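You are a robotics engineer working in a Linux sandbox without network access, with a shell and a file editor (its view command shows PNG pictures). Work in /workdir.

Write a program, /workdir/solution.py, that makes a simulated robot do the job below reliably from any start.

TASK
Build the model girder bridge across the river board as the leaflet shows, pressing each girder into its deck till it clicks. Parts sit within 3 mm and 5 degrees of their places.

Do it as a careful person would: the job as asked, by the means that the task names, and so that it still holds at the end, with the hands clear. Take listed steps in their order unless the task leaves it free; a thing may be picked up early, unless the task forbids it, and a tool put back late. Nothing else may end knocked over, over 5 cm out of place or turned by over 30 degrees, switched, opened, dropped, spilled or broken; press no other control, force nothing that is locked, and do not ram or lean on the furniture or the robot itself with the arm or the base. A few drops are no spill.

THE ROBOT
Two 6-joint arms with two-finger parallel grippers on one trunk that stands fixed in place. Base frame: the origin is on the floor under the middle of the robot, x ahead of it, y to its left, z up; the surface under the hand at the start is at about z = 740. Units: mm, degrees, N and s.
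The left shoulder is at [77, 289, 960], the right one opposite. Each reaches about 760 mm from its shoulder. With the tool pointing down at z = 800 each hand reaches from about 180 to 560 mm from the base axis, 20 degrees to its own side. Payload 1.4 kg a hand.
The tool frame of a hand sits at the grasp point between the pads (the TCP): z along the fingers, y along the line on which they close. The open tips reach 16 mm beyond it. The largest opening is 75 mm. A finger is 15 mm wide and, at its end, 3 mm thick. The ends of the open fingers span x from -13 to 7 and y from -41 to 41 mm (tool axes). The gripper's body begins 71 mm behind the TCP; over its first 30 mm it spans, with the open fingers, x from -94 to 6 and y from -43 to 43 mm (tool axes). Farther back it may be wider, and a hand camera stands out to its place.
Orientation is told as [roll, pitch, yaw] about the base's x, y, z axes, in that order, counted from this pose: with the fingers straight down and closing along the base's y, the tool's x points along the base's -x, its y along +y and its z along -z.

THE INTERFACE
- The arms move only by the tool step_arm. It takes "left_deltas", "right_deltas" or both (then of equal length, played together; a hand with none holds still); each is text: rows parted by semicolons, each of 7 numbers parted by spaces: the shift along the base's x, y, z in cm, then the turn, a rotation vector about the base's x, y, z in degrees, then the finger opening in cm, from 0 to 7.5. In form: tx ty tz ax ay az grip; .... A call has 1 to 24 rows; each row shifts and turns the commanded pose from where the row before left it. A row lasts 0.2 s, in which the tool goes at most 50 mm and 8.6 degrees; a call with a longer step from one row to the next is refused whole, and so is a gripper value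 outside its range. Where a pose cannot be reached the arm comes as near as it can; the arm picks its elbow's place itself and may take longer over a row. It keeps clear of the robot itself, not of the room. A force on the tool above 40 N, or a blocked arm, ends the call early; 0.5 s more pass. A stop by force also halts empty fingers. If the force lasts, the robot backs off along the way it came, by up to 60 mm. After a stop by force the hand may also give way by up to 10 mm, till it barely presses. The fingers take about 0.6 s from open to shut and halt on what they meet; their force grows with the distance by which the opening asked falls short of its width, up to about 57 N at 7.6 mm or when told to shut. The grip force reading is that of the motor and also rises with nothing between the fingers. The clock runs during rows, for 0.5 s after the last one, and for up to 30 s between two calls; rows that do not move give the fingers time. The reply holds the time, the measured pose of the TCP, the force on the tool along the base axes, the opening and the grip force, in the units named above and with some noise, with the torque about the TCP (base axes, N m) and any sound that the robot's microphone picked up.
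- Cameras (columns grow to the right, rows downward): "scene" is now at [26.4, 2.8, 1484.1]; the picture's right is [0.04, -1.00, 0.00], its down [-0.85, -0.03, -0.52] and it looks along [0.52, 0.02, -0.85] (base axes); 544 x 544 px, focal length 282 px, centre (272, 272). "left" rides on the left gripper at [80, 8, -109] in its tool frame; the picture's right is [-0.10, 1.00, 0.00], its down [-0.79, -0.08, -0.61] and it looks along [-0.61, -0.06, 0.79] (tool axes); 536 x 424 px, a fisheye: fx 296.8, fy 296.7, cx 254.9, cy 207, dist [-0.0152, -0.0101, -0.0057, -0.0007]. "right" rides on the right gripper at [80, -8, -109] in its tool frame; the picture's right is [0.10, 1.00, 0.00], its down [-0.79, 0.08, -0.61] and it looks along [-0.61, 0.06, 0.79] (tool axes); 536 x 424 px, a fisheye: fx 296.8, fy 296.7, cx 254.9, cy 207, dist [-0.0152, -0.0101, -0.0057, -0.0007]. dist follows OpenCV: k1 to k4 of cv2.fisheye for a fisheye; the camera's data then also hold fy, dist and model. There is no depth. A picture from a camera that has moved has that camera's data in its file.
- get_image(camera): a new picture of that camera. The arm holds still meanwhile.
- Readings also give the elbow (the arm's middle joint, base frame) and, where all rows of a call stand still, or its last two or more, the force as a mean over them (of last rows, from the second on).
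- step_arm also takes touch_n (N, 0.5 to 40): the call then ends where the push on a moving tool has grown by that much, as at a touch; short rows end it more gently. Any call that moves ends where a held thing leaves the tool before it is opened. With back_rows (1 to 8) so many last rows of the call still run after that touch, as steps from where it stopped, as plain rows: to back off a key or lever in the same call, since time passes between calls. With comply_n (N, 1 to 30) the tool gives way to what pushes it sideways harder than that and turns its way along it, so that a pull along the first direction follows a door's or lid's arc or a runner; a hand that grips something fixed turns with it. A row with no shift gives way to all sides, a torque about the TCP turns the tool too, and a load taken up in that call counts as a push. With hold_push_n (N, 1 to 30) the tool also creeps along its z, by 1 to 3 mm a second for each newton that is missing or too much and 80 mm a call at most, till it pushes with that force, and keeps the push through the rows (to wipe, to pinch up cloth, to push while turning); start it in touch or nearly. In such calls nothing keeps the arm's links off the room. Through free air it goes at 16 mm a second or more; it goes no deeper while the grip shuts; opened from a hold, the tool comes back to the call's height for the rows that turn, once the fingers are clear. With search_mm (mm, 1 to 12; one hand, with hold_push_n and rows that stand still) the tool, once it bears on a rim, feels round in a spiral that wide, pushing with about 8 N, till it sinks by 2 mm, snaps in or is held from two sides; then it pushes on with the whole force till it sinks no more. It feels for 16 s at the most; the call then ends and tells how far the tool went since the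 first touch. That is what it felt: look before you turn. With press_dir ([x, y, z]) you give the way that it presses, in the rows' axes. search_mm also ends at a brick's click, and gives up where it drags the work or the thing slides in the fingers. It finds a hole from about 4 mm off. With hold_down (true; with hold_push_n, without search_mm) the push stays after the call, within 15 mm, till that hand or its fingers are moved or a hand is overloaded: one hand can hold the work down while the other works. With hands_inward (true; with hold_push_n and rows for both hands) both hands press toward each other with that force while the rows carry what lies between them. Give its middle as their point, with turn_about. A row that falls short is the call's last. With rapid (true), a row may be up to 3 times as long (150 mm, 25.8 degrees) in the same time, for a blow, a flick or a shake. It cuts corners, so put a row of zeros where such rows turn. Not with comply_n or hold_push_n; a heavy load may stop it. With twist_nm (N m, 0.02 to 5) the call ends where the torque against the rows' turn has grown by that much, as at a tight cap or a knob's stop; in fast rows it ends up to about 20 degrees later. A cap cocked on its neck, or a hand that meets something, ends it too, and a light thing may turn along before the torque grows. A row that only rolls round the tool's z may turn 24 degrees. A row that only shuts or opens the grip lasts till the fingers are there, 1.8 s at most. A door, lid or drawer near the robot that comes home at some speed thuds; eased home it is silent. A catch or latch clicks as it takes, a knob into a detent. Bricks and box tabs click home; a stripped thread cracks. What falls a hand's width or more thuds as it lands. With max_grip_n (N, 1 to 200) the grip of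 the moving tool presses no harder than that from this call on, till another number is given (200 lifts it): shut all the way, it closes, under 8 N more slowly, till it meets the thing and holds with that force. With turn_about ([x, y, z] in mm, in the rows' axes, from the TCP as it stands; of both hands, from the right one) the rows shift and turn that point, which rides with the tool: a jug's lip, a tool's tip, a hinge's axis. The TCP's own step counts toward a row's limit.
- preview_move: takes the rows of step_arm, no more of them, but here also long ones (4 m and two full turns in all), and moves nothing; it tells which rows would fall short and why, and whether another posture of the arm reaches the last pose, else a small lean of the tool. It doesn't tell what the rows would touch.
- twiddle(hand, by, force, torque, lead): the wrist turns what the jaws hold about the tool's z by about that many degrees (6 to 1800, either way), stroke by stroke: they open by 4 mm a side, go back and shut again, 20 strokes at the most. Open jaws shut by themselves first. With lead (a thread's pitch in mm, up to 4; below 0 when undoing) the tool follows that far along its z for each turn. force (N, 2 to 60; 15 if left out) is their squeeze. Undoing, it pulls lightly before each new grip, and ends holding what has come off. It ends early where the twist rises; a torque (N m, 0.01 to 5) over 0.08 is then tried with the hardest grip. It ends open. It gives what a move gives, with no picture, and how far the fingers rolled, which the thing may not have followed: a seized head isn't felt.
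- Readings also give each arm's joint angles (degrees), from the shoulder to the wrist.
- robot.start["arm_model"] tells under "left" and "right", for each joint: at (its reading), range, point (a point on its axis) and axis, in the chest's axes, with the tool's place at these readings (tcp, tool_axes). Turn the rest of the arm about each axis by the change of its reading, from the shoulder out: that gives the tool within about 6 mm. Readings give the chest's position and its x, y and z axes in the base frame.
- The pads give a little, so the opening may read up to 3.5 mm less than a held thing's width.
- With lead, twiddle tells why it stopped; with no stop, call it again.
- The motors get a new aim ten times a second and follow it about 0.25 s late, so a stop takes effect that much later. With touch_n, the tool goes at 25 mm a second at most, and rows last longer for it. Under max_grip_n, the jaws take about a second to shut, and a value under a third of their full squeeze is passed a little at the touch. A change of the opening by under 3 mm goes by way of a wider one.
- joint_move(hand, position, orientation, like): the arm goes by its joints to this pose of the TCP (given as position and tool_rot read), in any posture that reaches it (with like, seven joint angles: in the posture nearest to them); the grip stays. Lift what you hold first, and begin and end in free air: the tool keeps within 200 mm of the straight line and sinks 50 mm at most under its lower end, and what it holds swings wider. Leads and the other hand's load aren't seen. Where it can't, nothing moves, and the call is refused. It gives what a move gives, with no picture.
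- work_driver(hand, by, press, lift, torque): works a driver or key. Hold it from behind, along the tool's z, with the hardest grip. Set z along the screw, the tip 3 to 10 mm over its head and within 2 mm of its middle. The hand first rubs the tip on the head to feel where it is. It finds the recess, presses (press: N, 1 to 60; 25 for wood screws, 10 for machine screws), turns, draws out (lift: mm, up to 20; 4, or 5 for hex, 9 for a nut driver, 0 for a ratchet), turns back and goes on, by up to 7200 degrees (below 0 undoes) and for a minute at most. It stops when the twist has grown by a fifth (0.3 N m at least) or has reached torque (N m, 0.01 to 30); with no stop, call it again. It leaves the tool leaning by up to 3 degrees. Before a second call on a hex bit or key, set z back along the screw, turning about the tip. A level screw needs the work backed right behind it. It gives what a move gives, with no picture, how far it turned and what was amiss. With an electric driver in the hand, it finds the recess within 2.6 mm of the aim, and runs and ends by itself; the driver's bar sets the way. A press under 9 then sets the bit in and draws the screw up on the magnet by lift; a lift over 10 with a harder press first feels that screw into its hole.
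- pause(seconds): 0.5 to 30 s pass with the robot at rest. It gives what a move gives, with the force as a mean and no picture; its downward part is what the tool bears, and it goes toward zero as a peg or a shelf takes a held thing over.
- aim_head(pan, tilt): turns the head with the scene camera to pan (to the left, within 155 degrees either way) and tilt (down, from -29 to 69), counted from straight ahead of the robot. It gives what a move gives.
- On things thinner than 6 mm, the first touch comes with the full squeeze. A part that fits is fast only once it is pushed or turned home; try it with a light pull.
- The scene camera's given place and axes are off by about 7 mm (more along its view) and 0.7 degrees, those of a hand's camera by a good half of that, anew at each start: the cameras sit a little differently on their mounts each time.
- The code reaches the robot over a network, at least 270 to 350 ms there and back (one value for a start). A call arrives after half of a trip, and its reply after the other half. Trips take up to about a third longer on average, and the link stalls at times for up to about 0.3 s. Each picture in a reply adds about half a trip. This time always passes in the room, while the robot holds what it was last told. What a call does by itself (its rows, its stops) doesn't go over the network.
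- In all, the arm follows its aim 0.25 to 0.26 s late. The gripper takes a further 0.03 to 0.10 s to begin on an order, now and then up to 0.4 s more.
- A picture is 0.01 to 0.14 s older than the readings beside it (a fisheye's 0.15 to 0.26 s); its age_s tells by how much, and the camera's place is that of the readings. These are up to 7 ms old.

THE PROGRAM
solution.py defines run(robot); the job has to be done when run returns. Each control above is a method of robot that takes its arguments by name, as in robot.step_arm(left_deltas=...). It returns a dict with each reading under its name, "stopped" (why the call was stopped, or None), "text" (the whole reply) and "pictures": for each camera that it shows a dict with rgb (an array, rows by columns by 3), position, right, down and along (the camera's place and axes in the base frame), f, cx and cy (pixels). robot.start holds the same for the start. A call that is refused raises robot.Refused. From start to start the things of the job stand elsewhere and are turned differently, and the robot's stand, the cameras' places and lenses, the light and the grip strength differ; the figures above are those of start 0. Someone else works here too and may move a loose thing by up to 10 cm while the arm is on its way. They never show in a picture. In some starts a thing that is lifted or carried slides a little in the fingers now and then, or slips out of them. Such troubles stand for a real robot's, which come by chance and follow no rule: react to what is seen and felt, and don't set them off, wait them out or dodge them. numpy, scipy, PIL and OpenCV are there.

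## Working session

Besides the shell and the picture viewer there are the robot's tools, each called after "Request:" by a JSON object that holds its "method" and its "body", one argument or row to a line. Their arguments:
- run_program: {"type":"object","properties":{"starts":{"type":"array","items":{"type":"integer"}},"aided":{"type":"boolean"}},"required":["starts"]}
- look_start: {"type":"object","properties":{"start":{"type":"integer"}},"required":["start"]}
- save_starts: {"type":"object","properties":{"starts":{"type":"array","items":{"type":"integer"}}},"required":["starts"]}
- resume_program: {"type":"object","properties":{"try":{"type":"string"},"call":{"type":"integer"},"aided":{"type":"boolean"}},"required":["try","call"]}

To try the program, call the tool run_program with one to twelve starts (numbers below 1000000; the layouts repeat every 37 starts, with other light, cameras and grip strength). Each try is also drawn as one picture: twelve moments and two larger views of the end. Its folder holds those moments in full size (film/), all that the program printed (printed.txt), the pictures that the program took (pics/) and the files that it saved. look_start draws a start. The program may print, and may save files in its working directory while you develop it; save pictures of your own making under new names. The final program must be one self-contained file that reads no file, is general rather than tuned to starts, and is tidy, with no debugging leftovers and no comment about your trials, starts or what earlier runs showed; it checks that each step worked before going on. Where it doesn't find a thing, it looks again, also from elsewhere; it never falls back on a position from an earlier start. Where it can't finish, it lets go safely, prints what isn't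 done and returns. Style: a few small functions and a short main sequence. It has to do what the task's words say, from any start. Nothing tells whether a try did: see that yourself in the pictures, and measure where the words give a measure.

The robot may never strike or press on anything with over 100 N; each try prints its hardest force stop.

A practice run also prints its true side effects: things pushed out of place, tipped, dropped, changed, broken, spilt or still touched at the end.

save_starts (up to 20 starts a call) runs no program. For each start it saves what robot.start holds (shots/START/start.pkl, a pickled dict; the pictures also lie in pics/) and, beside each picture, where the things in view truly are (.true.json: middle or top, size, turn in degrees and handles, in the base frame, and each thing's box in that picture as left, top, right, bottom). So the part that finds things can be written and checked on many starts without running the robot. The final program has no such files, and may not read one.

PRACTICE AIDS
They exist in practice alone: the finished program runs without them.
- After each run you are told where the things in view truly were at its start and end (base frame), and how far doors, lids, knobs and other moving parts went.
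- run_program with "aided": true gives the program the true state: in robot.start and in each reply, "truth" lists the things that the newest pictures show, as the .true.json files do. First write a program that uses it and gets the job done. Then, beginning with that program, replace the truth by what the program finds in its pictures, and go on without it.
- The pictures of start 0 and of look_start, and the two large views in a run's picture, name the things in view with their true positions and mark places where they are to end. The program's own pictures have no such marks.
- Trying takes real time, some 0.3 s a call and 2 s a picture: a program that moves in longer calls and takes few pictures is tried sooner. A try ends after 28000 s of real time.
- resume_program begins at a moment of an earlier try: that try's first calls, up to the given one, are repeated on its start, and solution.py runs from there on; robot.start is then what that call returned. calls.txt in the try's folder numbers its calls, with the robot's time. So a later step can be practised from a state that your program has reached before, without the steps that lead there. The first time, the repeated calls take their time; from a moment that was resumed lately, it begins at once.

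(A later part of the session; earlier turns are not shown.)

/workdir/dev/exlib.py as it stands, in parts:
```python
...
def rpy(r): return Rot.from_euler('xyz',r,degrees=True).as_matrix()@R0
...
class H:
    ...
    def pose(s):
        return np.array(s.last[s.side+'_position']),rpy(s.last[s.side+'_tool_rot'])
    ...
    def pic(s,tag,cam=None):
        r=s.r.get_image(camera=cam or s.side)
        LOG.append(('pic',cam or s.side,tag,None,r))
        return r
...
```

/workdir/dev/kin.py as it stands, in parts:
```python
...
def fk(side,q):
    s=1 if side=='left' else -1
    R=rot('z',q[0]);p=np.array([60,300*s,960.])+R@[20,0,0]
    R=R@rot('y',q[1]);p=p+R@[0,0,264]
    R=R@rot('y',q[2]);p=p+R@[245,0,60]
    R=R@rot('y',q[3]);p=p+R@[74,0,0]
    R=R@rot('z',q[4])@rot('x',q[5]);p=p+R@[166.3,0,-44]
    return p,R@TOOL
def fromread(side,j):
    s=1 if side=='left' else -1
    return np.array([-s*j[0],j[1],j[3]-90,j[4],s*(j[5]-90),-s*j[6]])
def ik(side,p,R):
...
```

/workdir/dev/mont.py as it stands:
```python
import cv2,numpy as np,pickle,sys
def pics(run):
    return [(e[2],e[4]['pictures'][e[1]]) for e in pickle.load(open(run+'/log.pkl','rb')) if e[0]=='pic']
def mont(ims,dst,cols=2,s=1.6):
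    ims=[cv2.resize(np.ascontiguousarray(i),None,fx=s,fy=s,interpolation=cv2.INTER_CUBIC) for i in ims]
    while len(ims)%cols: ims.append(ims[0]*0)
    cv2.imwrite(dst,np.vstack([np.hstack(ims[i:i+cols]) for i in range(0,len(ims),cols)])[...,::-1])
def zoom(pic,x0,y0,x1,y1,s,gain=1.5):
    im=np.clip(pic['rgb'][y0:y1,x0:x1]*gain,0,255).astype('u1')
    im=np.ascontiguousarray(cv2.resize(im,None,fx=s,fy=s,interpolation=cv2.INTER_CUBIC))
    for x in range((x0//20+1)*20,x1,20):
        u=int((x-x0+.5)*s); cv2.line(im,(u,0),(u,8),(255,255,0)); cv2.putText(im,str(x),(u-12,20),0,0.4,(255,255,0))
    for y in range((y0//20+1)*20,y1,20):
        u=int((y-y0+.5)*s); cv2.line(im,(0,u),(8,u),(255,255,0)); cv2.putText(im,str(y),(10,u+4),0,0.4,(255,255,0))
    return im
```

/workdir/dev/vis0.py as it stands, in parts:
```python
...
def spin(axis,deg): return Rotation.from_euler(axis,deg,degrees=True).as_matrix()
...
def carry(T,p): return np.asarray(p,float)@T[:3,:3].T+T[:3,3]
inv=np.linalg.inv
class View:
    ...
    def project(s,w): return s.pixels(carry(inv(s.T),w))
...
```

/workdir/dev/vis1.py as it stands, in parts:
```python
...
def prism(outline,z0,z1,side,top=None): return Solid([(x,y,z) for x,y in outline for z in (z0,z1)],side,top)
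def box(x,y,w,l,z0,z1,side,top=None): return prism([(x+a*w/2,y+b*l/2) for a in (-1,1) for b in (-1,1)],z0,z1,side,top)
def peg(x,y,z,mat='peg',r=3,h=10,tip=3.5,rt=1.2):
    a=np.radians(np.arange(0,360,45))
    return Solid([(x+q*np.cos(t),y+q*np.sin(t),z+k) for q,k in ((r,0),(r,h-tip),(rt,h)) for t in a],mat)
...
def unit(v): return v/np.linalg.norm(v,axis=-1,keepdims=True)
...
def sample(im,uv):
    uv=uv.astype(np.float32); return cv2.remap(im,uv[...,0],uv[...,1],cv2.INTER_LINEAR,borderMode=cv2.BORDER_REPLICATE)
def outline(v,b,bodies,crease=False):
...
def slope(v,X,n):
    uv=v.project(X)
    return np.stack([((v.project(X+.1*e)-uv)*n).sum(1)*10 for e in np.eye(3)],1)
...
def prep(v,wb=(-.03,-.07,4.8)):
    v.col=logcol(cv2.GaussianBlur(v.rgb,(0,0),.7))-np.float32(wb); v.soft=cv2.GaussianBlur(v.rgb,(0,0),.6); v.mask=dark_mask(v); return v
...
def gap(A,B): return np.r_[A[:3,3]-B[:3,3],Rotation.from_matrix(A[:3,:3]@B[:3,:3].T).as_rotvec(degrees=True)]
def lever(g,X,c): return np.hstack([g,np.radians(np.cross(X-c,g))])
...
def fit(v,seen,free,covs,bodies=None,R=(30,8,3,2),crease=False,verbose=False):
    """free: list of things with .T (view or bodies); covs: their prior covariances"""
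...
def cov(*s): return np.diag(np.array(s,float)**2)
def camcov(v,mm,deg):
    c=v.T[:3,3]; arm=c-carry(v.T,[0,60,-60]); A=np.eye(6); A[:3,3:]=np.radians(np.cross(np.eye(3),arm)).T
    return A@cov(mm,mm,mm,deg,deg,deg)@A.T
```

View /workdir/v/a.png

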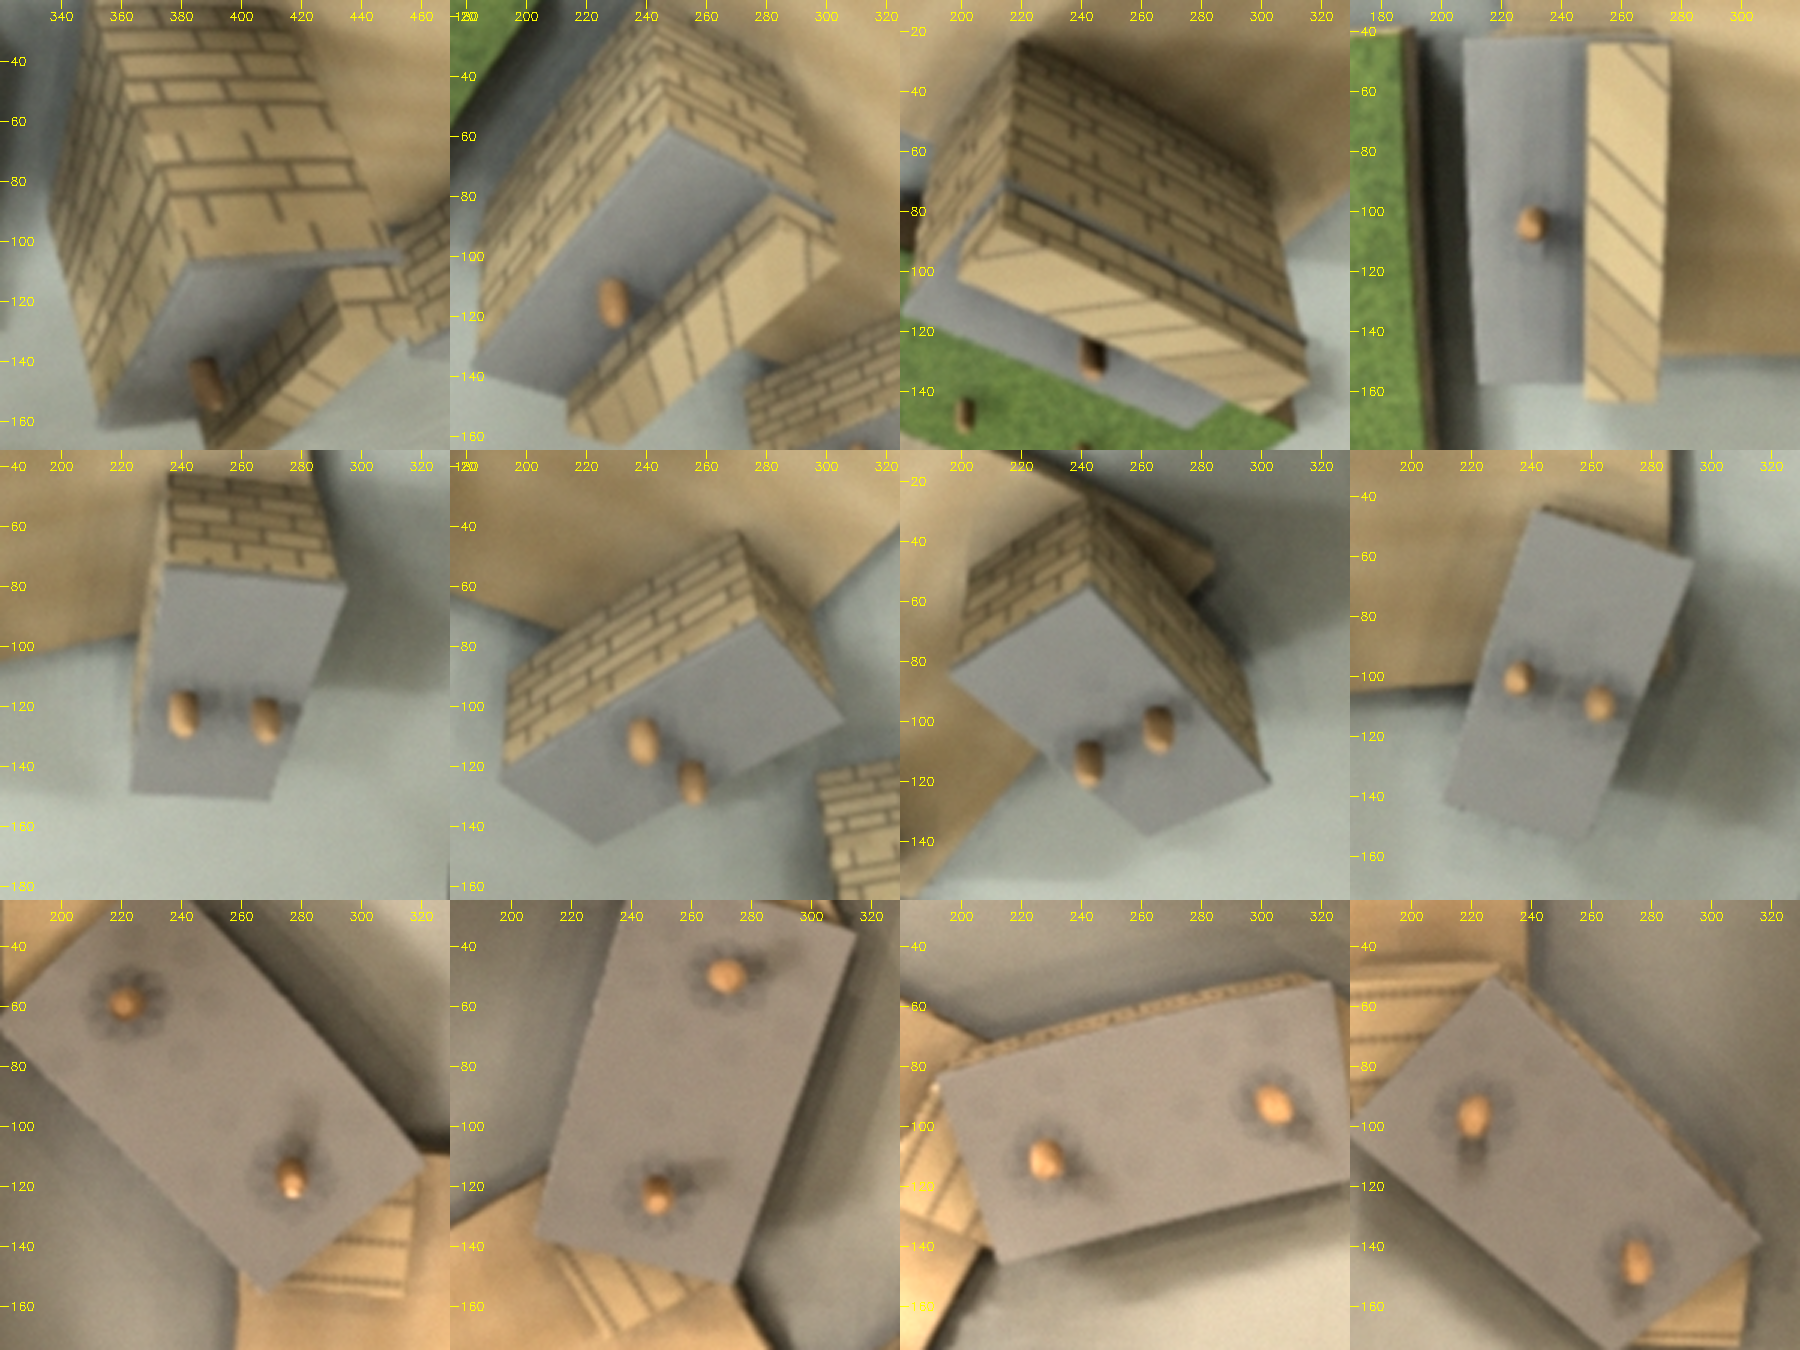

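```bash
cd /workdir/dev; cat > dims.py <<'EOF'
from vis1 import *
from mont import *
import vis1
class PBody(Body):
    def __init__(s,fn,d,T,step=3):
        s.fn,s.T=fn,T; s.solids=fn(d); s.idx=[]
        for k,so in enumerate(s.solids):
            for a,b in so.edges:
                L=np.linalg.norm(b-a)
                if L<2.9: continue
                i=np.abs(so.corners-a).sum(1).argmin(); j=np.abs(so.corners-b).sum(1).argmin()
                n=max(1,int(L/step)); s.idx+=[(k,i,j,(q+.5)/n) for q in range(n)]
        s.P,s.D=s.points(d)
    def points(s,d):
        so=s.fn(d); A=np.array([so[k].corners[i] for k,i,j,t in s.idx]); B=np.array([so[k].corners[j] for k,i,j,t in s.idx]); t=np.array([q[3] for q in s.idx])[:,None]
        return A+t*(B-A),unit(B-A)
def solve(fn,d,keys,obs,rounds=4,first=(30,8,3,2),c0=(8,8,8,4,4,4),others=[],crease=False):
    """obs: list of [view, body pose]; every view has its own body pose"""
    for rd in range(rounds):
        b=PBody(fn,d,None); dP=np.stack([(b.points({**d,k:d[k]+.05})[0]-b.P)/.05 for k in keys],1)
        H=np.eye(len(keys))/3**2; gg=np.zeros(len(keys)); info=[]
        for ob in obs:
            v=ob[0]; b.T=ob[1]
            o=fit(v,[b],[b],[cov(*c0)],bodies=[b]+others,R=first if rd==0 else (4,2),crease=crease); ob[1]=b.T
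            i=np.array([k for _,k in o['rec']]); X=carry(b.T,b.P[i]); g=slope(v,X,o['N']); r=((o['U']-v.project(X))*o['N']).sum(1)
            Jp=lever(g,X,b.T[:3,3]); Jd=np.einsum('nk,ndk->nd',g@b.T[:3,:3],dP[i]); w=o['conf'][:,None]
            A=inv(Jp.T@(w*Jp)+np.eye(6)*.01); B=Jp.T@(w*Jd)
            H+=Jd.T@(w*Jd)-B.T@A@B; gg+=Jd.T@(w[:,0]*r)-B.T@A@(Jp.T@(w[:,0]*r)); info.append('%.2f/%.2f'%(o['q'],o['rms']))
        x=np.linalg.solve(H,gg)
        for k,e in zip(keys,x): d[k]+=e
    print(' '.join(info)); print(' '.join('%s=%.2f(%.2f)'%(k,d[k],s) for k,s in zip(keys,np.sqrt(np.diag(inv(H))))))
    return PBody(fn,d,None)
def show(b,obs,dst='../v/a.png',cols=4,size=440,crease=False):
    ims=[]
    for v,T in obs:
        b.T=T; uv=v.project(carry(T,b.P)); uv=np.clip(uv,0,[536,424]); c=(uv.min(0)+uv.max(0))/2; r=np.ptp(uv,axis=0).max()/2+10; s=size/2/r
        Mx=np.array([[s,0,size/2-s*c[0]],[0,s,size/2-s*c[1]]]); im=cv2.warpAffine(np.clip(v.rgb*1.5,0,255).astype('u1'),Mx,(size,size),flags=cv2.INTER_CUBIC)
        i,n,p=outline(v,b,[b],crease)
        for u in v.project(carry(T,b.P[i])): cv2.circle(im,tuple(np.round(Mx@[*u,1]).astype(int)),1,(255,255,0),-1)
        ims.append(im)
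    mont(ims,dst,cols,1)
def river(d):
    xs=np.linspace(-75,75,11); y=lambda x,s,o: s*(d['sh']+o)-d['amp']*np.sin(x*d['k']/100); S=[box(0,0,150,460,-20,0,'bank','water')]
    for s in (-1,1):
        for a,b in zip(xs,xs[1:]):
            S.append(prism([(a,y(a,s,0)),(b,y(b,s,0)),(a,y(a,s,d['sw'])),(b,y(b,s,d['sw']))],-.01,.01,'sand'))
            S.append(prism([(a,s*230),(b,s*230),(a,y(a,s,d['sw'])),(b,y(b,s,d['sw']))],-.01,.01,'grass'))
    return S+[peg(x*d['px'],y*d['py'],0,r=d['pr']) for x in (-1,1) for y in (-1,0,1)]
def abut(d): return [box(0,0,76,d['w'],0,d['h']-1,'stone'),box(0,0,76,d['w'],d['h']-1,d['h'],'cap'),box(0,(d['w0']+d['w1'])/2,d['wl'],d['w1']-d['w0'],d['h'],d['wh'],'stone'),peg(0,d['py'],d['h'],r=d['pr'])]
def pier(d): return [box(0,0,68,d['w'],0,d['h']-1,'stone'),box(0,0,68,d['w'],d['h']-1,d['h'],'cap')]+[peg(0,s*d['py'],d['h'],r=d['pr']) for s in (-1,1)]
def foot(d): return [box(0,0,d['l'],42,0,d['h']-1,'stone'),box(0,0,d['l'],42,d['h']-1,d['h'],'cap')]+[peg(s*d['px'],0,d['h'],r=d['pr']) for s in (-1,1)]+[prism([(s*d['l']/2,d['cw']),(s*d['l']/2,-d['cw']),(s*d['tip'],0)],0,d['ch'],'stone') for s in (-1,1)]
def tr(run,name):
    L=pickle.load(open(run+'/log.pkl','rb')); out={}
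    for e in L:
        if e[0]=='pic':
            for t in e[4]['truth']:
                if name in t['name']: out[tuple(t['centre'])]=t
    return list(out.values())
def place(t,turn=0): return pose((*t['centre'][:2],t['foot_top_z'][0]),spin('z',t['yaw']+turn))
if __name__=='__main__':
    P=pics('../runs/009_start18'); Ts=pickle.load(open('T9.pkl','rb'))
    obs=[]
    for i in Ts:
        v=prep(View(P[i][1])); v.T=Ts[i]; obs.append([v,pose((488,-24,760))])
    d=dict(sh=140.7,amp=5,k=4.9,sw=12,px=22,py=182.5,pr=3)
    b=solve(river,d,list(d),obs,3,first=(10,4,2),c0=(3,3,3,1,1,1))
    for i,(v,T) in zip(Ts,obs): Ts[i]=pose((488,-24,760))@inv(T)@v.T
    pickle.dump(Ts,open('T9b.pkl','wb'))
    for n in ('abut','pier','foot','deck','brac','lattice'):
        for run in ('009_start18','005_start4'): print(run,[(t['name'][:9],t['centre'],t['yaw'],t['tilt'],t['foot_top_z']) for t in tr('../runs/'+run,n)])
EOF
python dims.py
cat > cal.py <<'EOF'
from vis1 import *
import kin,pickle
from exlib import rpy
from scipy.optimize import least_squares
L=pickle.load(open('../runs/009_start18/log.pkl','rb')); Ts=pickle.load(open('T9b.pkl','rb'))
rows=[];last={}
for e in L:
    if e[0]=='step': last[e[1]]=e[4]
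    else: rows.append((e[1],last[e[1]],e[4]['pictures'][e[1]]))
for side in ('right','left'):
    D=[]
    for i in Ts:
        s,r,p=rows[i]
        if s!=side: continue
        q=kin.fromread(s,r[s+'_joint angles']); F=pose(*kin.fk(s,q)); cam=View(p).read
        if not D: X=inv(F)@cam; print('mount',X[:3,3],X[:3,:3].T)
        Tt=Ts[i]@inv(X); qt=kin.ik(s,Tt[:3,3],Tt[:3,:3]); Tr=cam@inv(X); qr=kin.ik(s,Tr[:3,3],Tr[:3,:3])
        print(i,q,qr-q,qt-qr); D.append((qr,Ts[i]))
    pickle.dump((X,D),open(side+'.pkl','wb'))
EOF
python cal.py
```

```text
0.76/0.27 0.77/0.30 0.71/0.36 0.82/0.18 0.73/0.23 0.80/0.31 0.77/0.23 0.74/0.36 0.79/0.27 0.66/0.40 0.78/0.29 0.70/0.39 0.83/0.23 0.78/0.32 0.79/0.24 0.79/0.25 0.80/0.25 0.75/0.25 0.75/0.23 0.81/0.23 0.65/0.34 0.71/0.27 0.79/0.32 0.71/0.36 0.78/0.24 0.71/0.35 0.72/0.31 0.64/0.31 0.81/0.21 0.70/0.35 0.76/0.33 0.75/0.27 0.79/0.26 0.79/0.28
sh=140.20(0.03) amp=5.21(0.02) k=4.95(0.01) sw=12.31(0.02) px=22.19(0.06) py=182.62(0.08) pr=2.90(0.05)
009_start18 [('stone abu', [452.0, 248.0, 779.0], 91.0, 0, [746.0, 812.0]), ('stone abu', [523.0, 480.0, 773.0], 140.0, 0, [740.0, 806.0])]
005_start4 [('stone abu', [409.0, 295.0, 779.0], 103.0, 0, [746.0, 812.0]), ('stone abu', [573.0, 371.0, 773.0], 29.0, 0, [740.0, 806.0])]
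009_start18 [('pointed p', [275.0, 410.0, 754.0], 113.0, 0, [740.0, 769.0]), ('stone pie', [494.0, 368.0, 768.0], -107.0, 0, [746.0, 791.0])]
005_start4 [('pointed p', [221.0, 416.0, 759.0], -136.0, 6, [738.0, 779.0]), ('stone pie', [320.0, 427.0, 766.0], 11.0, 6, [740.0, 792.0])]
009_start18 [('pointed p', [275.0, 410.0, 754.0], 113.0, 0, [740.0, 769.0])]
005_start4 [('pointed p', [221.0, 416.0, 759.0], -136.0, 6, [738.0, 779.0])]
009_start18 [('bridge de', [352.0, -126.0, 760.0], -86.0, 0, [753.0, 768.0]), ('bridge de', [339.0, 90.0, 760.0], -86.0, 0, [753.0, 768.0]), ('deck boar', [303.0, -21.0, 746.0], -86.0, 0, [740.0, 753.0])]
005_start4 [('bridge de', [282.0, -127.0, 760.0], -91.0, 0, [753.0, 768.0]), ('bridge de', [284.0, 89.0, 760.0], -91.0, 0, [753.0, 768.0]), ('deck boar', [240.0, -19.0, 746.0], -91.0, 0, [740.0, 753.0])]
009_start18 [('top braci', [264.0, -98.0, 757.0], -86.0, 0, [753.0, 761.0]), ('top braci', [255.0, 52.0, 757.0], -86.0, 0, [753.0, 761.0])]
005_start4 [('top braci', [197.0, -94.0, 757.0], -91.0, 0, [753.0, 761.0]), ('top braci', [198.0, 56.0, 757.0], -91.0, 0, [753.0, 761.0])]
009_start18 [('lattice g', [347.0, -399.0, 787.0], -85.0, 0, [747.0, 828.0]), ('lattice g', [397.0, -395.0, 787.0], -85.0, 0, [747.0, 828.0]), ('lattice g', [447.0, -391.0, 787.0], -85.0, 0, [747.0, 828.0]), ('lattice g', [497.0, -387.0, 787.0], -85.0, 0, [747.0, 828.0])]
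005_start4 [('lattice g', [301.0, -378.0, 787.0], -92.0, 0, [747.0, 828.0]), ('lattice g', [351.0, -380.0, 787.0], -92.0, 0, [747.0, 828.0]), ('lattice g', [400.0, -382.0, 787.0], -92.0, 0, [747.0, 828.0]), ('lattice g', [450.0, -384.0, 787.0], -92.0, 0, [747.0, 828.0])]
mount [  79.53   -9.03 -108.89] [[ 0.1   1.   -0.  ]
 [-0.79  0.08 -0.61]
 [-0.61  0.06  0.79]]
0 [ 22.   43.9 -36.2  73.   -3.4  21.7] [ 0. -0.  0. -0.  0.  0.] [ 0.99 -2.71  4.89 -2.57 -2.72  2.8 ]
1 [ 11.9  44.4 -17.2  53.2  -2.4  12.2] [ 0.04  0.02  0.11 -0.06  0.02  0.02] [ 0.69 -2.36  4.38 -2.91 -2.75  2.7 ]
2 [ 11.2  32.    2.6  38.1   9.1 -27. ] [-0.03 -0.18  0.33 -0.23  0.01 -0.06] [ 0.53 -1.    2.11 -1.56 -2.7   2.2 ]
3 [ 15.   34.5  -2.4  45.7 -15.9  53. ] [-0.08  0.24 -0.32  0.17  0.09  0.02] [ 0.85 -1.65  2.95 -1.73 -1.94  2.74]
4 [ 18.7  10.1  47.8 -10.7 -13.4  13.8] [ 0.04  0.02 -0.   -0.01  0.    0.04] [ 0.46 -0.33  1.75 -1.69 -2.38  2.36]
5 [ 37.6  38.4  -5.5  32.3 -17.5  33.6] [-0.01 -0.01  0.04  0.04 -0.01  0.06] [ 1.17 -1.04  2.73 -1.71 -2.8   2.69]
6 [31.8 35.   1.2 24.4  3.8 -6.9] [ 0.02 -0.13  0.33 -0.18 -0.03 -0.03] [ 0.77 -0.79  2.17 -1.4  -3.    2.21]
7 [ 12.1  39.3  -7.9  51.2  28.8 -75.7] [-0.25 -0.28  0.5  -0.24  0.01 -0.19] [ 0.26  0.62 -0.76  0.18 -2.83  2.05]
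8 [ 2.  42.9 -3.2 49.2 29.9 91.7] [-0.16  0.38 -0.72  0.5   0.16 -0.15] [ 1.13 -0.85  1.04 -0.4  -1.2   2.81]
9 [  0.1  39.8  -7.   57.1  44.7 -89.4] [-0.24 -0.12  0.29 -0.08 -0.03 -0.23] [ 0.6   0.89 -0.86 -0.06 -2.7   2.23]
10 [-8.2 48.9 -8.  57.6 44.5 78.1] [-0.08  0.6  -1.09  0.81  0.14 -0.35] [ 0.72 -0.24  1.15 -0.53 -0.41  1.75]
11 [ 21.7  46.4 -25.1  68.8   0.1 -67.8] [-0.14 -0.39  0.62 -0.44 -0.06 -0.16] [ 0.11  0.43 -0.59  0.   -2.66  2.06]
12 [ 10.8  39.9 -13.7  64.1  -0.  100.7] [-0.09  0.43 -0.71  0.32  0.18 -0.18] [ 1.41 -1.26  2.01 -1.34 -1.59  2.92]
13 [ 20.1  43.  -19.7  61.3  13.7 -68.8] [-0.18 -0.32  0.6  -0.36 -0.07 -0.15] [ 0.15  0.37 -0.55  0.13 -2.92  2.07]
14 [ 21.6  35.2 -15.1  69.9   0.2  21.2] [-0.02  0.01 -0.07  0.04  0.01 -0.01] [ 0.98 -2.14  3.66 -2.05 -2.76  2.92]
15 [11.4 24.2 -9.8 75.6  0.1 11.6] [ 0.01  0.04 -0.12  0.05 -0.07 -0.04] [ 0.89 -2.57  3.83 -2.09 -2.59  2.8 ]
16 [ 26.7   9.5   2.3  56.2 -10.6  24.5] [ 0.03  0.04  0.03 -0.01 -0.05  0.08] [ 1.44 -2.22  3.28 -1.4  -2.89  2.97]
mount [  80.6     7.38 -108.08] [[-0.1   1.   -0.  ]
 [-0.79 -0.08 -0.61]
 [-0.61 -0.06  0.79]]
32 [-27.5  51.9 -50.5  79.1   4.4 -26.7] [-0. -0.  0. -0.  0. -0.] [ 0.62  2.84 -3.14  2.5   0.6   3.33]
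33 [-17.7  48.1 -22.8  55.5   3.5 -17.6] [-0.02 -0.07  0.11 -0.08 -0.05  0.01] [ 0.64  3.26 -3.64  2.67  0.45  3.2 ]
34 [-21.2  38.8  -9.1  50.7  17.3 -59.3] [-0.02 -0.16  0.23 -0.21 -0.02  0.06] [ 1.17  2.02 -1.53  1.46 -0.03  3.81]
35 [-17.5  34.5  -1.2  38.4  -7.1  21. ] [-0.05  0.01 -0.13  0.15  0.05  0.06] [-0.04  2.7  -2.35  1.71  0.78  2.69]
36 [-27.   13.6  42.9  -7.7  18.5 -19.5] [-0.17 -0.07  0.2  -0.08  0.1   0.06] [ 1.46  3.38 -2.5   1.12 -0.29  4.11]
37 [-42.2  46.1 -18.9  39.3  19.6 -37.8] [-0.03 -0.08  0.   -0.   -0.02  0.01] [ 0.99  2.79 -2.74  2.03  0.51  4.18]
38 [-36.8  40.8  -8.4  28.   -1.1   2.5] [-0.03  0.03 -0.05  0.11 -0.01  0.04] [ 0.22  3.46 -3.82  3.    1.18  3.3 ]
39 [ -8.4  42.7  -3.   45.  -29.  -99.5] [ 0.02 -0.13  0.46 -0.37  0.06  0.04] [ 0.05  2.37 -1.96  2.03 -0.57  2.96]
40 [-17.9  41.6 -11.1  49.3 -28.5  69. ] [-0.03  0.08 -0.09  0.05  0.14  0.03] [-0.18  2.82 -3.49  2.82  0.84  2.16]
41 [  1.8  46.2  -3.   48.8 -44.5 -87.4] [ 0.1  -0.09  0.27 -0.41  0.02  0.09] [-0.27  3.69 -4.02  3.81 -1.08  3.04]
42 [ -6.4  38.9  -5.4  50.3 -44.7  80.9] [-0.02  0.02 -0.05  0.06  0.06  0.06] [-0.57  2.23 -2.81  2.    0.6   1.33]
43 [ -16.8   42.8  -19.1   66.    -0.1 -106.4] [-0.06 -0.23  0.45 -0.32  0.04  0.01] [ 0.94  1.63 -1.06  1.59 -0.41  3.49]
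44 [-26.9  52.5 -36.7  74.1   0.   62.8] [-0.07  0.32 -0.53  0.29  0.07 -0.07] [ 0.31  3.79 -5.    3.56  0.76  2.84]
45 [-25.4  48.  -28.4  64.2 -13.6  63.5] [-0.13  0.16 -0.19  0.1   0.14 -0.03] [-0.24  3.64 -4.8   3.7   1.12  2.55]
46 [-27.5  40.4 -24.1  73.6  -0.2 -27.3] [-0.06  0.04 -0.12 -0.02 -0.04  0.02] [ 0.56  1.46 -0.27  0.6   0.92  3.06]
47 [-18.6  27.4 -14.5  76.9   0.  -18.9] [-0.    0.1  -0.13  0.03 -0.07  0.  ] [ 0.32  0.86  0.79 -0.03  0.75  2.8 ]
48 [-33.7  15.4  -5.4  59.1  13.  -31.3] [-0.07 -0.05  0.08  0.   -0.03  0.01] [0.45 1.22 0.6  0.17 0.77 3.49]
```

```bash
cd /workdir/dev; cat > cal.py <<'EOF'
from dims import *
import kin,pickle
from exlib import rpy
from scipy.optimize import least_squares
L=pickle.load(open('../runs/009_start18/log.pkl','rb')); Ts=pickle.load(open('T9b.pkl','rb'))
rows=[];last={};prev={}
for e in L:
    if e[0]=='step': prev[e[1]]=last.get(e[1],e[4]); last[e[1]]=e[4]
    else: rows.append((e[1],last[e[1]],e[4]['pictures'][e[1]],prev[e[1]]))
d=dict(sh=140.2,amp=5.2,k=4.95,sw=12.3,px=22.1,py=182.6,pr=3); b=PBody(river,d,pose((488,-24,760)))
D=[]
for i in Ts:
    s,r,p,pr=rows[i]; v=prep(View(p)); v.T=Ts[i]
    o=fit(v,[b],[v],[camcov(v,9,5)],R=(3,2,2))
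    q=kin.fromread(s,r[s+'_joint angles']); tool=pose(r[s+'_position'],rpy(r[s+'_tool_rot']))
    if i%6==0: print(gap(tool,pose(*kin.fk(s,q))),(inv(tool)@v.read)[:3,3])
    D.append((s,q,v.read,v.T,o['post'],q-kin.fromread(s,pr[s+'_joint angles']),i))
pickle.dump(D,open('D9.pkl','wb'))
EOF
python cal.py
cat > cal2.py <<'EOF'
from vis1 import *
import pickle,sys
from scipy.optimize import least_squares
def axes(side,q):
    s=1 if side=='left' else -1; R=np.eye(3); p=np.array([60,300*s,960.]); A=[];O=[]
    for ax,off,a in zip('zyyyzx',([0,0,0],[20,0,0],[0,0,264],[245,0,60],[74,0,0],[0,0,0]),q):
        p=p+R@off; A.append(R[:,'xyz'.index(ax)].copy()); O.append(p); R=R@spin(ax,a)
    return np.array(A),np.array(O),R
def jac(side,q,c):
    A,O,R=axes(side,q); return np.vstack([np.radians(np.cross(A,c-O)).T,A.T])
def grav(side,q):
    A,O,R=axes(side,q)
    ms=[(1.2,(O[1]+O[2])/2,2),(1.0,(O[2]+O[3])/2,3),(.4,O[4],4),(.8,O[4]+R@[70,0,0],6)]
    return np.array([sum(m*9.81*np.cross(c-O[j],[0,0,-1])@A[j]/1000 for m,c,n in ms if j<n) for j in range(6)])
if __name__=='__main__':
  D=pickle.load(open('D9.pkl','rb'))
  for terms in (['off','mount'],['off','mount','sag'],['off','mount','sag','dir'],['off','mount','sag','sin'],['off','mount','sag','lin'],['off','mount','sag','base'],['off','mount','sag','dir','sin']):
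    H=[];Y=[];W=[]
    for s,q,Tr,Tt,post,dq,i in D:
        J=jac(s,q,Tr[:3,3]); R=Tr[:3,:3]
        B=dict(off=J*2,mount=np.block([[R*3,R*0],[R*0,R*.5]]),sag=J*grav(s,q)*[0,.2,.2,1,1,1],dir=J*np.sign(dq)*.3,sin=np.hstack([J*np.sin(np.radians(q)),J*np.cos(np.radians(q))]),lin=J*q/50,
          base=np.block([[np.eye(3)*3,np.radians(np.cross(np.eye(3),Tr[:3,3]-[60,0,960])).T*.5],[np.zeros((3,3)),np.eye(3)*.5]]))
        h=np.hstack([B[t] for t in terms]); riv=np.array([[.4,0,-np.radians(Tr[1,3]+24)*.3],[0,.4,np.radians(Tr[0,3]-488)*.3],[0,0,0],[0,0,0],[0,0,0],[0,0,.3]])
        H.append(np.hstack([h*(s=='right'),h*(s=='left'),riv])); Y.append(gap(Tt,Tr)); W.append(np.linalg.cholesky(inv(post+J@J.T*.15**2+cov(.3,.3,.3,.03,.03,.03))).T)
    A=np.vstack([w@h for w,h in zip(W,H)]); y=np.concatenate([w@r for w,r in zip(W,Y)])
    x=np.linalg.solve(A.T@A+np.eye(A.shape[1]),A.T@y); res=np.array([r-h@x for r,h in zip(Y,H)])
    print(terms,'chi',((A@x-y)**2).mean().round(2),'prior',(x@x).round(1),'rms',res.std(0)); print(x[:-3].reshape(2,-1),x[-3:])
    if terms==['off','mount','sag']:
        for d_,r in zip(D,res): print(d_[6],r,np.linalg.solve(jac(d_[0],d_[1],d_[2][:3,3]),r),np.sign(d_[5]),grav(d_[0],d_[1])[3:])
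EOF
python cal2.py
```

```text
[ 0.25  0.18  0.25 -0.01 -0.01  0.  ] [  79.81   -9.23 -108.69]
[-0.22  0.12 -0.09 -0.01  0.02  0.08] [  80.43   -8.9  -108.93]
[-0.33  0.5   0.24 -0.04  0.01  0.1 ] [  78.73   -7.   -109.  ]
[-0.15 -0.12 -0.35  0.06 -0.03 -0.08] [  81.21    7.28 -108.77]
[ 0.2   0.04  0.45 -0.06  0.06  0.06] [  80.67    7.48 -107.92]
[-0.12  0.01 -0.24 -0.03  0.06 -0.  ] [  80.97    7.25 -108.38]
['off', 'mount'] chi 2.89 prior 34.5 rms [1.95 1.93 1.63 0.54 0.38 0.18]
[[ 0.57 -0.22  0.31 -0.4  -1.25  1.14 -0.86 -1.49 -1.18  0.68 -0.42  0.34]
 [ 0.13  0.45 -0.71  1.28  0.28  1.34  0.76 -1.24  2.59  0.53  0.18  0.13]] [ 1.9  -2.77 -1.14]
['off', 'mount', 'sag'] chi 2.61 prior 37.6 rms [2.01 1.81 1.56 0.43 0.43 0.22]
[[ 0.57 -0.3  -0.15 -0.44 -1.3   1.14 -0.87 -1.36 -1.22  0.83 -0.32  0.44  0.    0.1   1.16 -0.13 -0.98 -0.  ]
 [ 0.13  0.54 -1.06  1.23  0.35  1.34  0.78 -1.01  2.47  0.85 -0.01 -0.01  0.   -0.09  0.91 -0.36 -1.67  0.  ]] [ 1.33 -2.56 -1.09]
0 [-1.3   0.8  -0.44 -0.05 -0.32 -0.07] [ 0.16 -0.55  0.93 -0.64 -0.21  0.2 ] [0. 0. 0. 0. 0. 0.] [0.23 0.03 0.  ]
1 [-0.96  0.03 -1.3   0.03 -0.73 -0.27] [-0.02 -0.71  1.25 -1.25 -0.16  0.23] [ 0.  0.  0.  1. -1.  0.] [0.24 0.02 0.  ]
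2 [-0.98  1.45 -0.44 -0.   -0.25 -0.01] [ 0.23 -0.27  0.5  -0.5  -0.12  0.22] [ 0.  0.  1. -1.  1. -1.] [ 0.42 -0.08 -0.  ]
3 [ 0.44 -1.95  1.37  0.52  0.    0.05] [-0.38 -0.17  0.08 -0.13  0.58 -0.33] [0. 0. 0. 0. 0. 0.] [0.3  0.15 0.  ]
4 [ 0.67 -0.93 -0.81 -0.09  0.19  0.04] [-0.2   0.33 -0.15 -0.02  0.14 -0.19] [0. 0. 0. 0. 0. 0.] [0.95 0.09 0.  ]
5 [-0.62  0.37 -1.39 -0.27 -0.04  0.26] [ 0.18  0.16  0.06 -0.14 -0.18 -0.18] [ 1.  0.  0. -1.  0.  0.] [0.59 0.15 0.  ]
6 [-1.18  0.58 -0.63 -0.45 -0.16  0.07] [ 0.27 -0.01  0.22 -0.11 -0.51 -0.05] [ 0.  0.  0.  0. -1.  0.] [ 0.7  -0.03  0.  ]
7 [ 0.59 -1.15  1.43 -0.21  0.32 -0.17] [-0.13  0.29 -0.79  0.84 -0.14  0.03] [0. 0. 0. 0. 0. 0.] [ 0.17 -0.26  0.  ]
8 [ 2.28 -3.46  0.91  0.65  0.6   0.11] [-0.45  0.77 -1.21  1.33  0.69 -0.63] [0. 0. 0. 0. 0. 0.] [ 0.03 -0.27 -0.  ]
9 [ 0.62  0.12  0.61 -0.08  0.41  0.01] [ 0.04  0.4  -0.83  0.82 -0.08  0.04] [ 0.  0.  1. -1.  0.  0.] [ 0.   -0.39  0.  ]
10 [ 1.82 -6.53 -3.13  1.48  0.23  0.19] [-0.65  1.68 -1.46  1.25  1.29 -1.47] [0. 0. 0. 0. 0. 1.] [-0.19 -0.38  0.  ]
11 [ 0.7  -0.63 -0.98  0.2   0.39 -0.21] [-0.16  0.44 -0.66  0.51  0.33  0.05] [ 0.  0. -1.  1.  0.  0.] [-0. -0.  0.]
12 [-0.28 -1.78  1.95  0.57  0.18  0.23] [-0.31 -0.03 -0.11  0.21  0.59 -0.54] [-1.  0.  0.  0.  0.  0.] [-0.01  0.   -0.  ]
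13 [ 0.43 -1.18  1.43 -0.19  0.23 -0.23] [-0.15  0.26 -0.71  0.71 -0.1   0.07] [0. 0. 0. 0. 0. 0.] [ 0.13 -0.13 -0.  ]
14 [-1.11  0.96 -1.67 -0.11 -0.45 -0.21] [ 0.15 -0.39  0.79 -0.78 -0.27  0.36] [0. 0. 0. 0. 0. 0.] [ 0. -0.  0.]
15 [-2.31  1.38 -1.71  0.1  -0.65 -0.19] [ 0.22 -0.84  1.27 -1.09 -0.03  0.4 ] [-1.  0.  0.  1.  0.  0.] [-0. -0. -0.]
16 [-3.19  1.34 -0.37 -0.04 -0.32  0.2 ] [ 0.54 -0.64  0.74 -0.33 -0.3   0.26] [ 0.  0.  0.  0.  0. -1.] [0.53 0.09 0.  ]
32 [ 0.68 -0.62  0.24  0.01 -0.1  -0.  ] [-0.04  0.37 -0.77  0.32  0.06 -0.02] [ 0.  1. -1.  0.  0.  0.] [ 0.23 -0.04  0.  ]
33 [ 1.82 -0.43 -0.3  -0.19  0.08  0.1 ] [ 0.08  0.52 -0.83  0.33 -0.2  -0.06] [0. 0. 0. 0. 0. 0.] [ 0.23 -0.03  0.  ]
34 [ 0.45  0.66  1.23 -0.45  0.32  0.  ] [ 0.22  0.1  -0.25  0.25 -0.56  0.13] [-1.  0.  0.  1.  0.  0.] [ 0.23 -0.16  0.  ]
35 [-2.38 -1.21 -0.91 -0.1  -0.18  0.03] [-0.23 -0.48  0.94 -0.69  0.04 -0.27] [ 0.  0.  1. -1. -1.  1.] [ 0.44  0.06 -0.  ]
36 [-1.2   2.06 -2.48  0.23  0.3  -0.35] [ 0.15  0.28  0.43 -0.48 -0.28  0.45] [0. 0. 0. 0. 0. 0.] [ 0.92 -0.13  0.  ]
37 [ 0.86  1.38 -1.69  0.5   0.08 -0.47] [ 0.05  0.38 -0.25  0.05  0.08  0.65] [-1.  0.  0.  0.  0.  0.] [ 0.55 -0.17 -0.  ]
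38 [-0.91 -0.15 -1.37  0.74 -0.08 -0.09] [-0.25  0.25 -0.    0.14  0.64  0.17] [0. 0. 0. 0. 1. 0.] [ 0.7   0.01 -0.  ]
39 [ 1.87  1.06  1.76 -0.35  0.46 -0.16] [ 0.17  0.47 -1.06  1.16 -0.44  0.33] [0. 0. 0. 0. 0. 0.] [ 0.12  0.27 -0.  ]
40 [0.12 2.76 1.31 0.15 0.32 0.39] [ 0.34  0.12 -0.49  0.7   0.05 -0.05] [-1.  0. -1.  1.  0.  0.] [0.24 0.26 0.  ]
41 [ 6.07  2.11 -0.   -0.81  1.22 -0.33] [ 0.17  1.84 -2.9   2.82 -0.76  0.74] [ 0.  0.  0.  0.  0. -1.] [-0.04  0.38  0.  ]
42 [-0.75  2.36  0.87  0.05  0.39  0.47] [ 0.3   0.05 -0.3   0.47  0.02 -0.24] [0. 0. 0. 0. 0. 1.] [ 0.14  0.38 -0.  ]
43 [ 3.32  2.32  3.68 -0.64  0.43  0.21] [ 0.49  0.56 -1.48  1.15 -0.74  0.28] [ 0.  0.  0. -1.  1.  0.] [ 0.01  0.   -0.  ]
44 [ 2.94  0.49  0.04 -0.29  0.43  0.19] [ 0.28  1.13 -2.23  1.35 -0.45  0.1 ] [-1.  0.  0.  0.  0.  0.] [ 0. -0.  0.]
45 [ 1.3  -0.77  1.81  0.36  0.32 -0.03] [-0.06  0.75 -1.62  1.31  0.19 -0.01] [ 1. -1.  0.  0. -1.  0.] [ 0.15  0.13 -0.  ]
46 [-0.53 -0.5  -1.52  0.03 -0.69  0.23] [-0.07 -0.5   0.85 -0.95  0.34 -0.31] [ 0.  0. -1.  1.  0.  0.] [ 0.  0. -0.]
47 [-3.14 -1.84 -1.93 -0.15 -0.81  0.26] [-0.34 -1.09  1.65 -1.38  0.12 -0.59] [0. 0. 0. 0. 1. 0.] [0. 0. 0.]
48 [-4.46 -0.81 -3.12  0.18 -0.3  -0.3 ] [-0.64 -0.83  1.68 -0.95  0.42 -0.21] [ 0. -1.  0.  0.  0.  0.] [ 0.5  -0.12 -0.  ]
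['off', 'mount', 'sag', 'dir'] chi 2.48 prior 39.2 rms [2.03 1.78 1.55 0.42 0.43 0.23]
[[ 0.56 -0.3  -0.12 -0.42 -1.3   1.13 -0.87 -1.43 -1.21  0.87 -0.29  0.46  0.    0.09  1.07 -0.2  -1.04 -0.    0.17  0.   -0.46 -0.53  0.33 -0.85]
 [ 0.11  0.56 -1.02  1.24  0.36  1.35  0.77 -1.04  2.43  0.87 -0.05 -0.04  0.   -0.09  0.79 -0.39 -1.76 -0.   -0.51  0.19  0.66  0.17 -0.1  -0.79]] [ 1.2  -2.37 -1.09]
['off', 'mount', 'sag', 'sin'] chi 2.12 prior 40.3 rms [1.74 1.61 1.55 0.39 0.42 0.21]
[[ 0.41  0.22 -0.18 -0.45 -0.87  0.99 -0.91 -1.76 -1.14  0.94 -0.23  0.53  0.   -0.48  0.97 -0.41 -0.19 -0.    0.81  0.67  0.02 -0.09  0.38 -0.33  0.04 -0.7   0.14
   0.51 -0.94  0.48]
 [ 0.14  0.47 -1.27  0.85 -0.07  1.37  0.72 -1.52  2.64  0.95 -0.1   0.01  0.    0.32  1.27 -0.65 -0.4   0.    0.54 -0.32  0.93  0.82  0.59 -0.24  0.2  -0.41 -0.17
   1.11  0.9  -0.14]] [ 1.25 -1.55 -0.96]
['off', 'mount', 'sag', 'lin'] chi 2.25 prior 39.4 rms [1.76 1.64 1.57 0.39 0.42 0.21]
[[ 0.47  0.   -0.16 -0.21 -1.32  1.14 -0.83 -1.59 -1.36  0.96 -0.23  0.53  0.   -0.65  1.08 -0.5  -0.16 -0.    0.49  0.9  -0.08 -0.35  0.49 -0.21]
 [ 0.23  0.27 -1.36  1.49  0.36  1.33  0.72 -1.43  2.58  0.96 -0.11 -0.01  0.    0.21  1.41 -0.74 -0.34  0.    0.46  0.07  0.71 -0.11  0.69 -0.16]] [ 1.35 -1.84 -1.01]
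['off', 'mount', 'sag', 'base'] chi 1.46 prior 57.8 rms [1.35 1.35 1.08 0.29 0.36 0.16]
[[ 0.62  0.22 -0.1   0.01 -1.09  1.3  -0.84 -0.91 -1.35  0.86 -0.51  0.42  0.    0.26 -0.04  0.2  -0.16 -0.   -0.26 -0.73 -2.05  0.09 -3.02 -0.08]
 [ 0.25  0.43 -0.12  1.47 -0.02  1.19  0.69 -0.64  2.23  0.66  0.15  0.2   0.    0.32 -0.28  0.18  0.01  0.    1.35  0.22 -2.47 -0.29 -4.   -1.11]] [ 0.14 -0.07 -0.38]
['off', 'mount', 'sag', 'dir', 'sin'] chi 2.04 prior 41.7 rms [1.73 1.53 1.54 0.38 0.42 0.21]
[[ 0.44  0.19 -0.22 -0.33 -0.86  0.99 -0.9  -1.8  -1.13  0.97 -0.21  0.55  0.   -0.5   0.9  -0.42 -0.18 -0.   -0.17  0.   -0.52 -0.56  0.44 -0.52  0.89  0.73  0.08
  -0.18  0.4  -0.32 -0.05 -0.65  0.3   0.24 -0.96  0.44]
 [ 0.09  0.49 -1.26  0.86 -0.1   1.37  0.72 -1.51  2.63  0.95 -0.11 -0.01  0.    0.31  1.23 -0.64 -0.39  0.   -0.6   0.08  0.06 -0.06 -0.04 -0.45  0.6  -0.34  0.92
   0.8   0.6  -0.21  0.3  -0.41 -0.14  1.07  0.96 -0.13]] [ 1.23 -1.5  -0.98]
```

```bash
cd /workdir/dev; cat > cal3.py <<'EOF'
from dims import *
P=pics('../runs/009_start18'); Ts=pickle.load(open('T9b.pkl','rb'))
d=dict(sh=140.2,amp=5.2,k=4.95,sw=12.3,px=22.1,py=182.6,pr=3); b=PBody(river,d,pose((488,-24,760)))
for ids in (range(17),range(32,49)):
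  for use in ([0,1,2,3,4,5],[5],[0,5],[0,1,2,5]):
    H=np.eye(6)*1e-4; gg=np.zeros(6); s0=0;n=0
    for k in ids:
        v=prep(View(P[k][1])); v.T=Ts[k]
        o=fit(v,[b],[v],[camcov(v,9,5)],R=(3,2,2))
        i=np.array([k for _,k in o['rec']]); X=carry(b.T,b.P[i]); g=slope(v,X,o['N']); uv=v.project(X); r=((o['U']-uv)*o['N']).sum(1)
        e=uv-[v.pic['cx'],v.pic['cy']]; N=o['N']; rad=(e*N).sum(1)
        lum=sample(v.soft,np.stack([uv-2*N,uv+2*N],1)).mean(-1); bright=np.tanh(4*np.log(lum[:,0]/lum[:,1]))
        Jd=np.stack([rad/100,N[:,0],N[:,1],rad*(e**2).sum(1)/300**2/100,e[:,1]*N[:,1]/100,bright],1)*np.isin(np.arange(6),use)
        Jp=lever(g,X,v.T[:3,3]); w=o['conf'][:,None]; A=inv(Jp.T@(w*Jp)+np.eye(6)*.01); B=Jp.T@(w*Jd)
        H+=Jd.T@(w*Jd)-B.T@A@B; gg+=Jd.T@(w[:,0]*r)-B.T@A@(Jp.T@(w[:,0]*r)); s0+=(w[:,0]*r*r).sum(); n+=w.sum()
    x=np.linalg.solve(H,gg); print('f% cx cy k1% aspect% bright',x,np.sqrt(np.diag(inv(H)))[use]*.3,np.sqrt(s0/n).round(3),np.sqrt((s0-x@gg)/n).round(3))
EOF
python cal3.py
```

```text
f% cx cy k1% aspect% bright [-0.06  0.04 -0.5  -0.1  -0.21  0.1 ] [0.03 0.14 0.1  0.03 0.03 0.  ] 0.294 0.281
f% cx cy k1% aspect% bright [0.   0.   0.   0.   0.   0.11] [0.] 0.294 0.284
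f% cx cy k1% aspect% bright [-0.07  0.    0.    0.    0.    0.11] [0.02 0.  ] 0.294 0.284
f% cx cy k1% aspect% bright [-0.07  0.05  0.08  0.    0.    0.11] [0.02 0.13 0.09 0.  ] 0.294 0.284
f% cx cy k1% aspect% bright [ 0.39  0.57 -0.54 -0.46  0.14  0.11] [0.03 0.14 0.12 0.03 0.03 0.  ] 0.296 0.28
f% cx cy k1% aspect% bright [0.   0.   0.   0.   0.   0.11] [0.] 0.296 0.284
f% cx cy k1% aspect% bright [0.01 0.   0.   0.   0.   0.11] [0.02 0.  ] 0.296 0.284
f% cx cy k1% aspect% bright [0.04 0.61 0.02 0.   0.   0.11] [0.02 0.14 0.11 0.  ] 0.296 0.284
```

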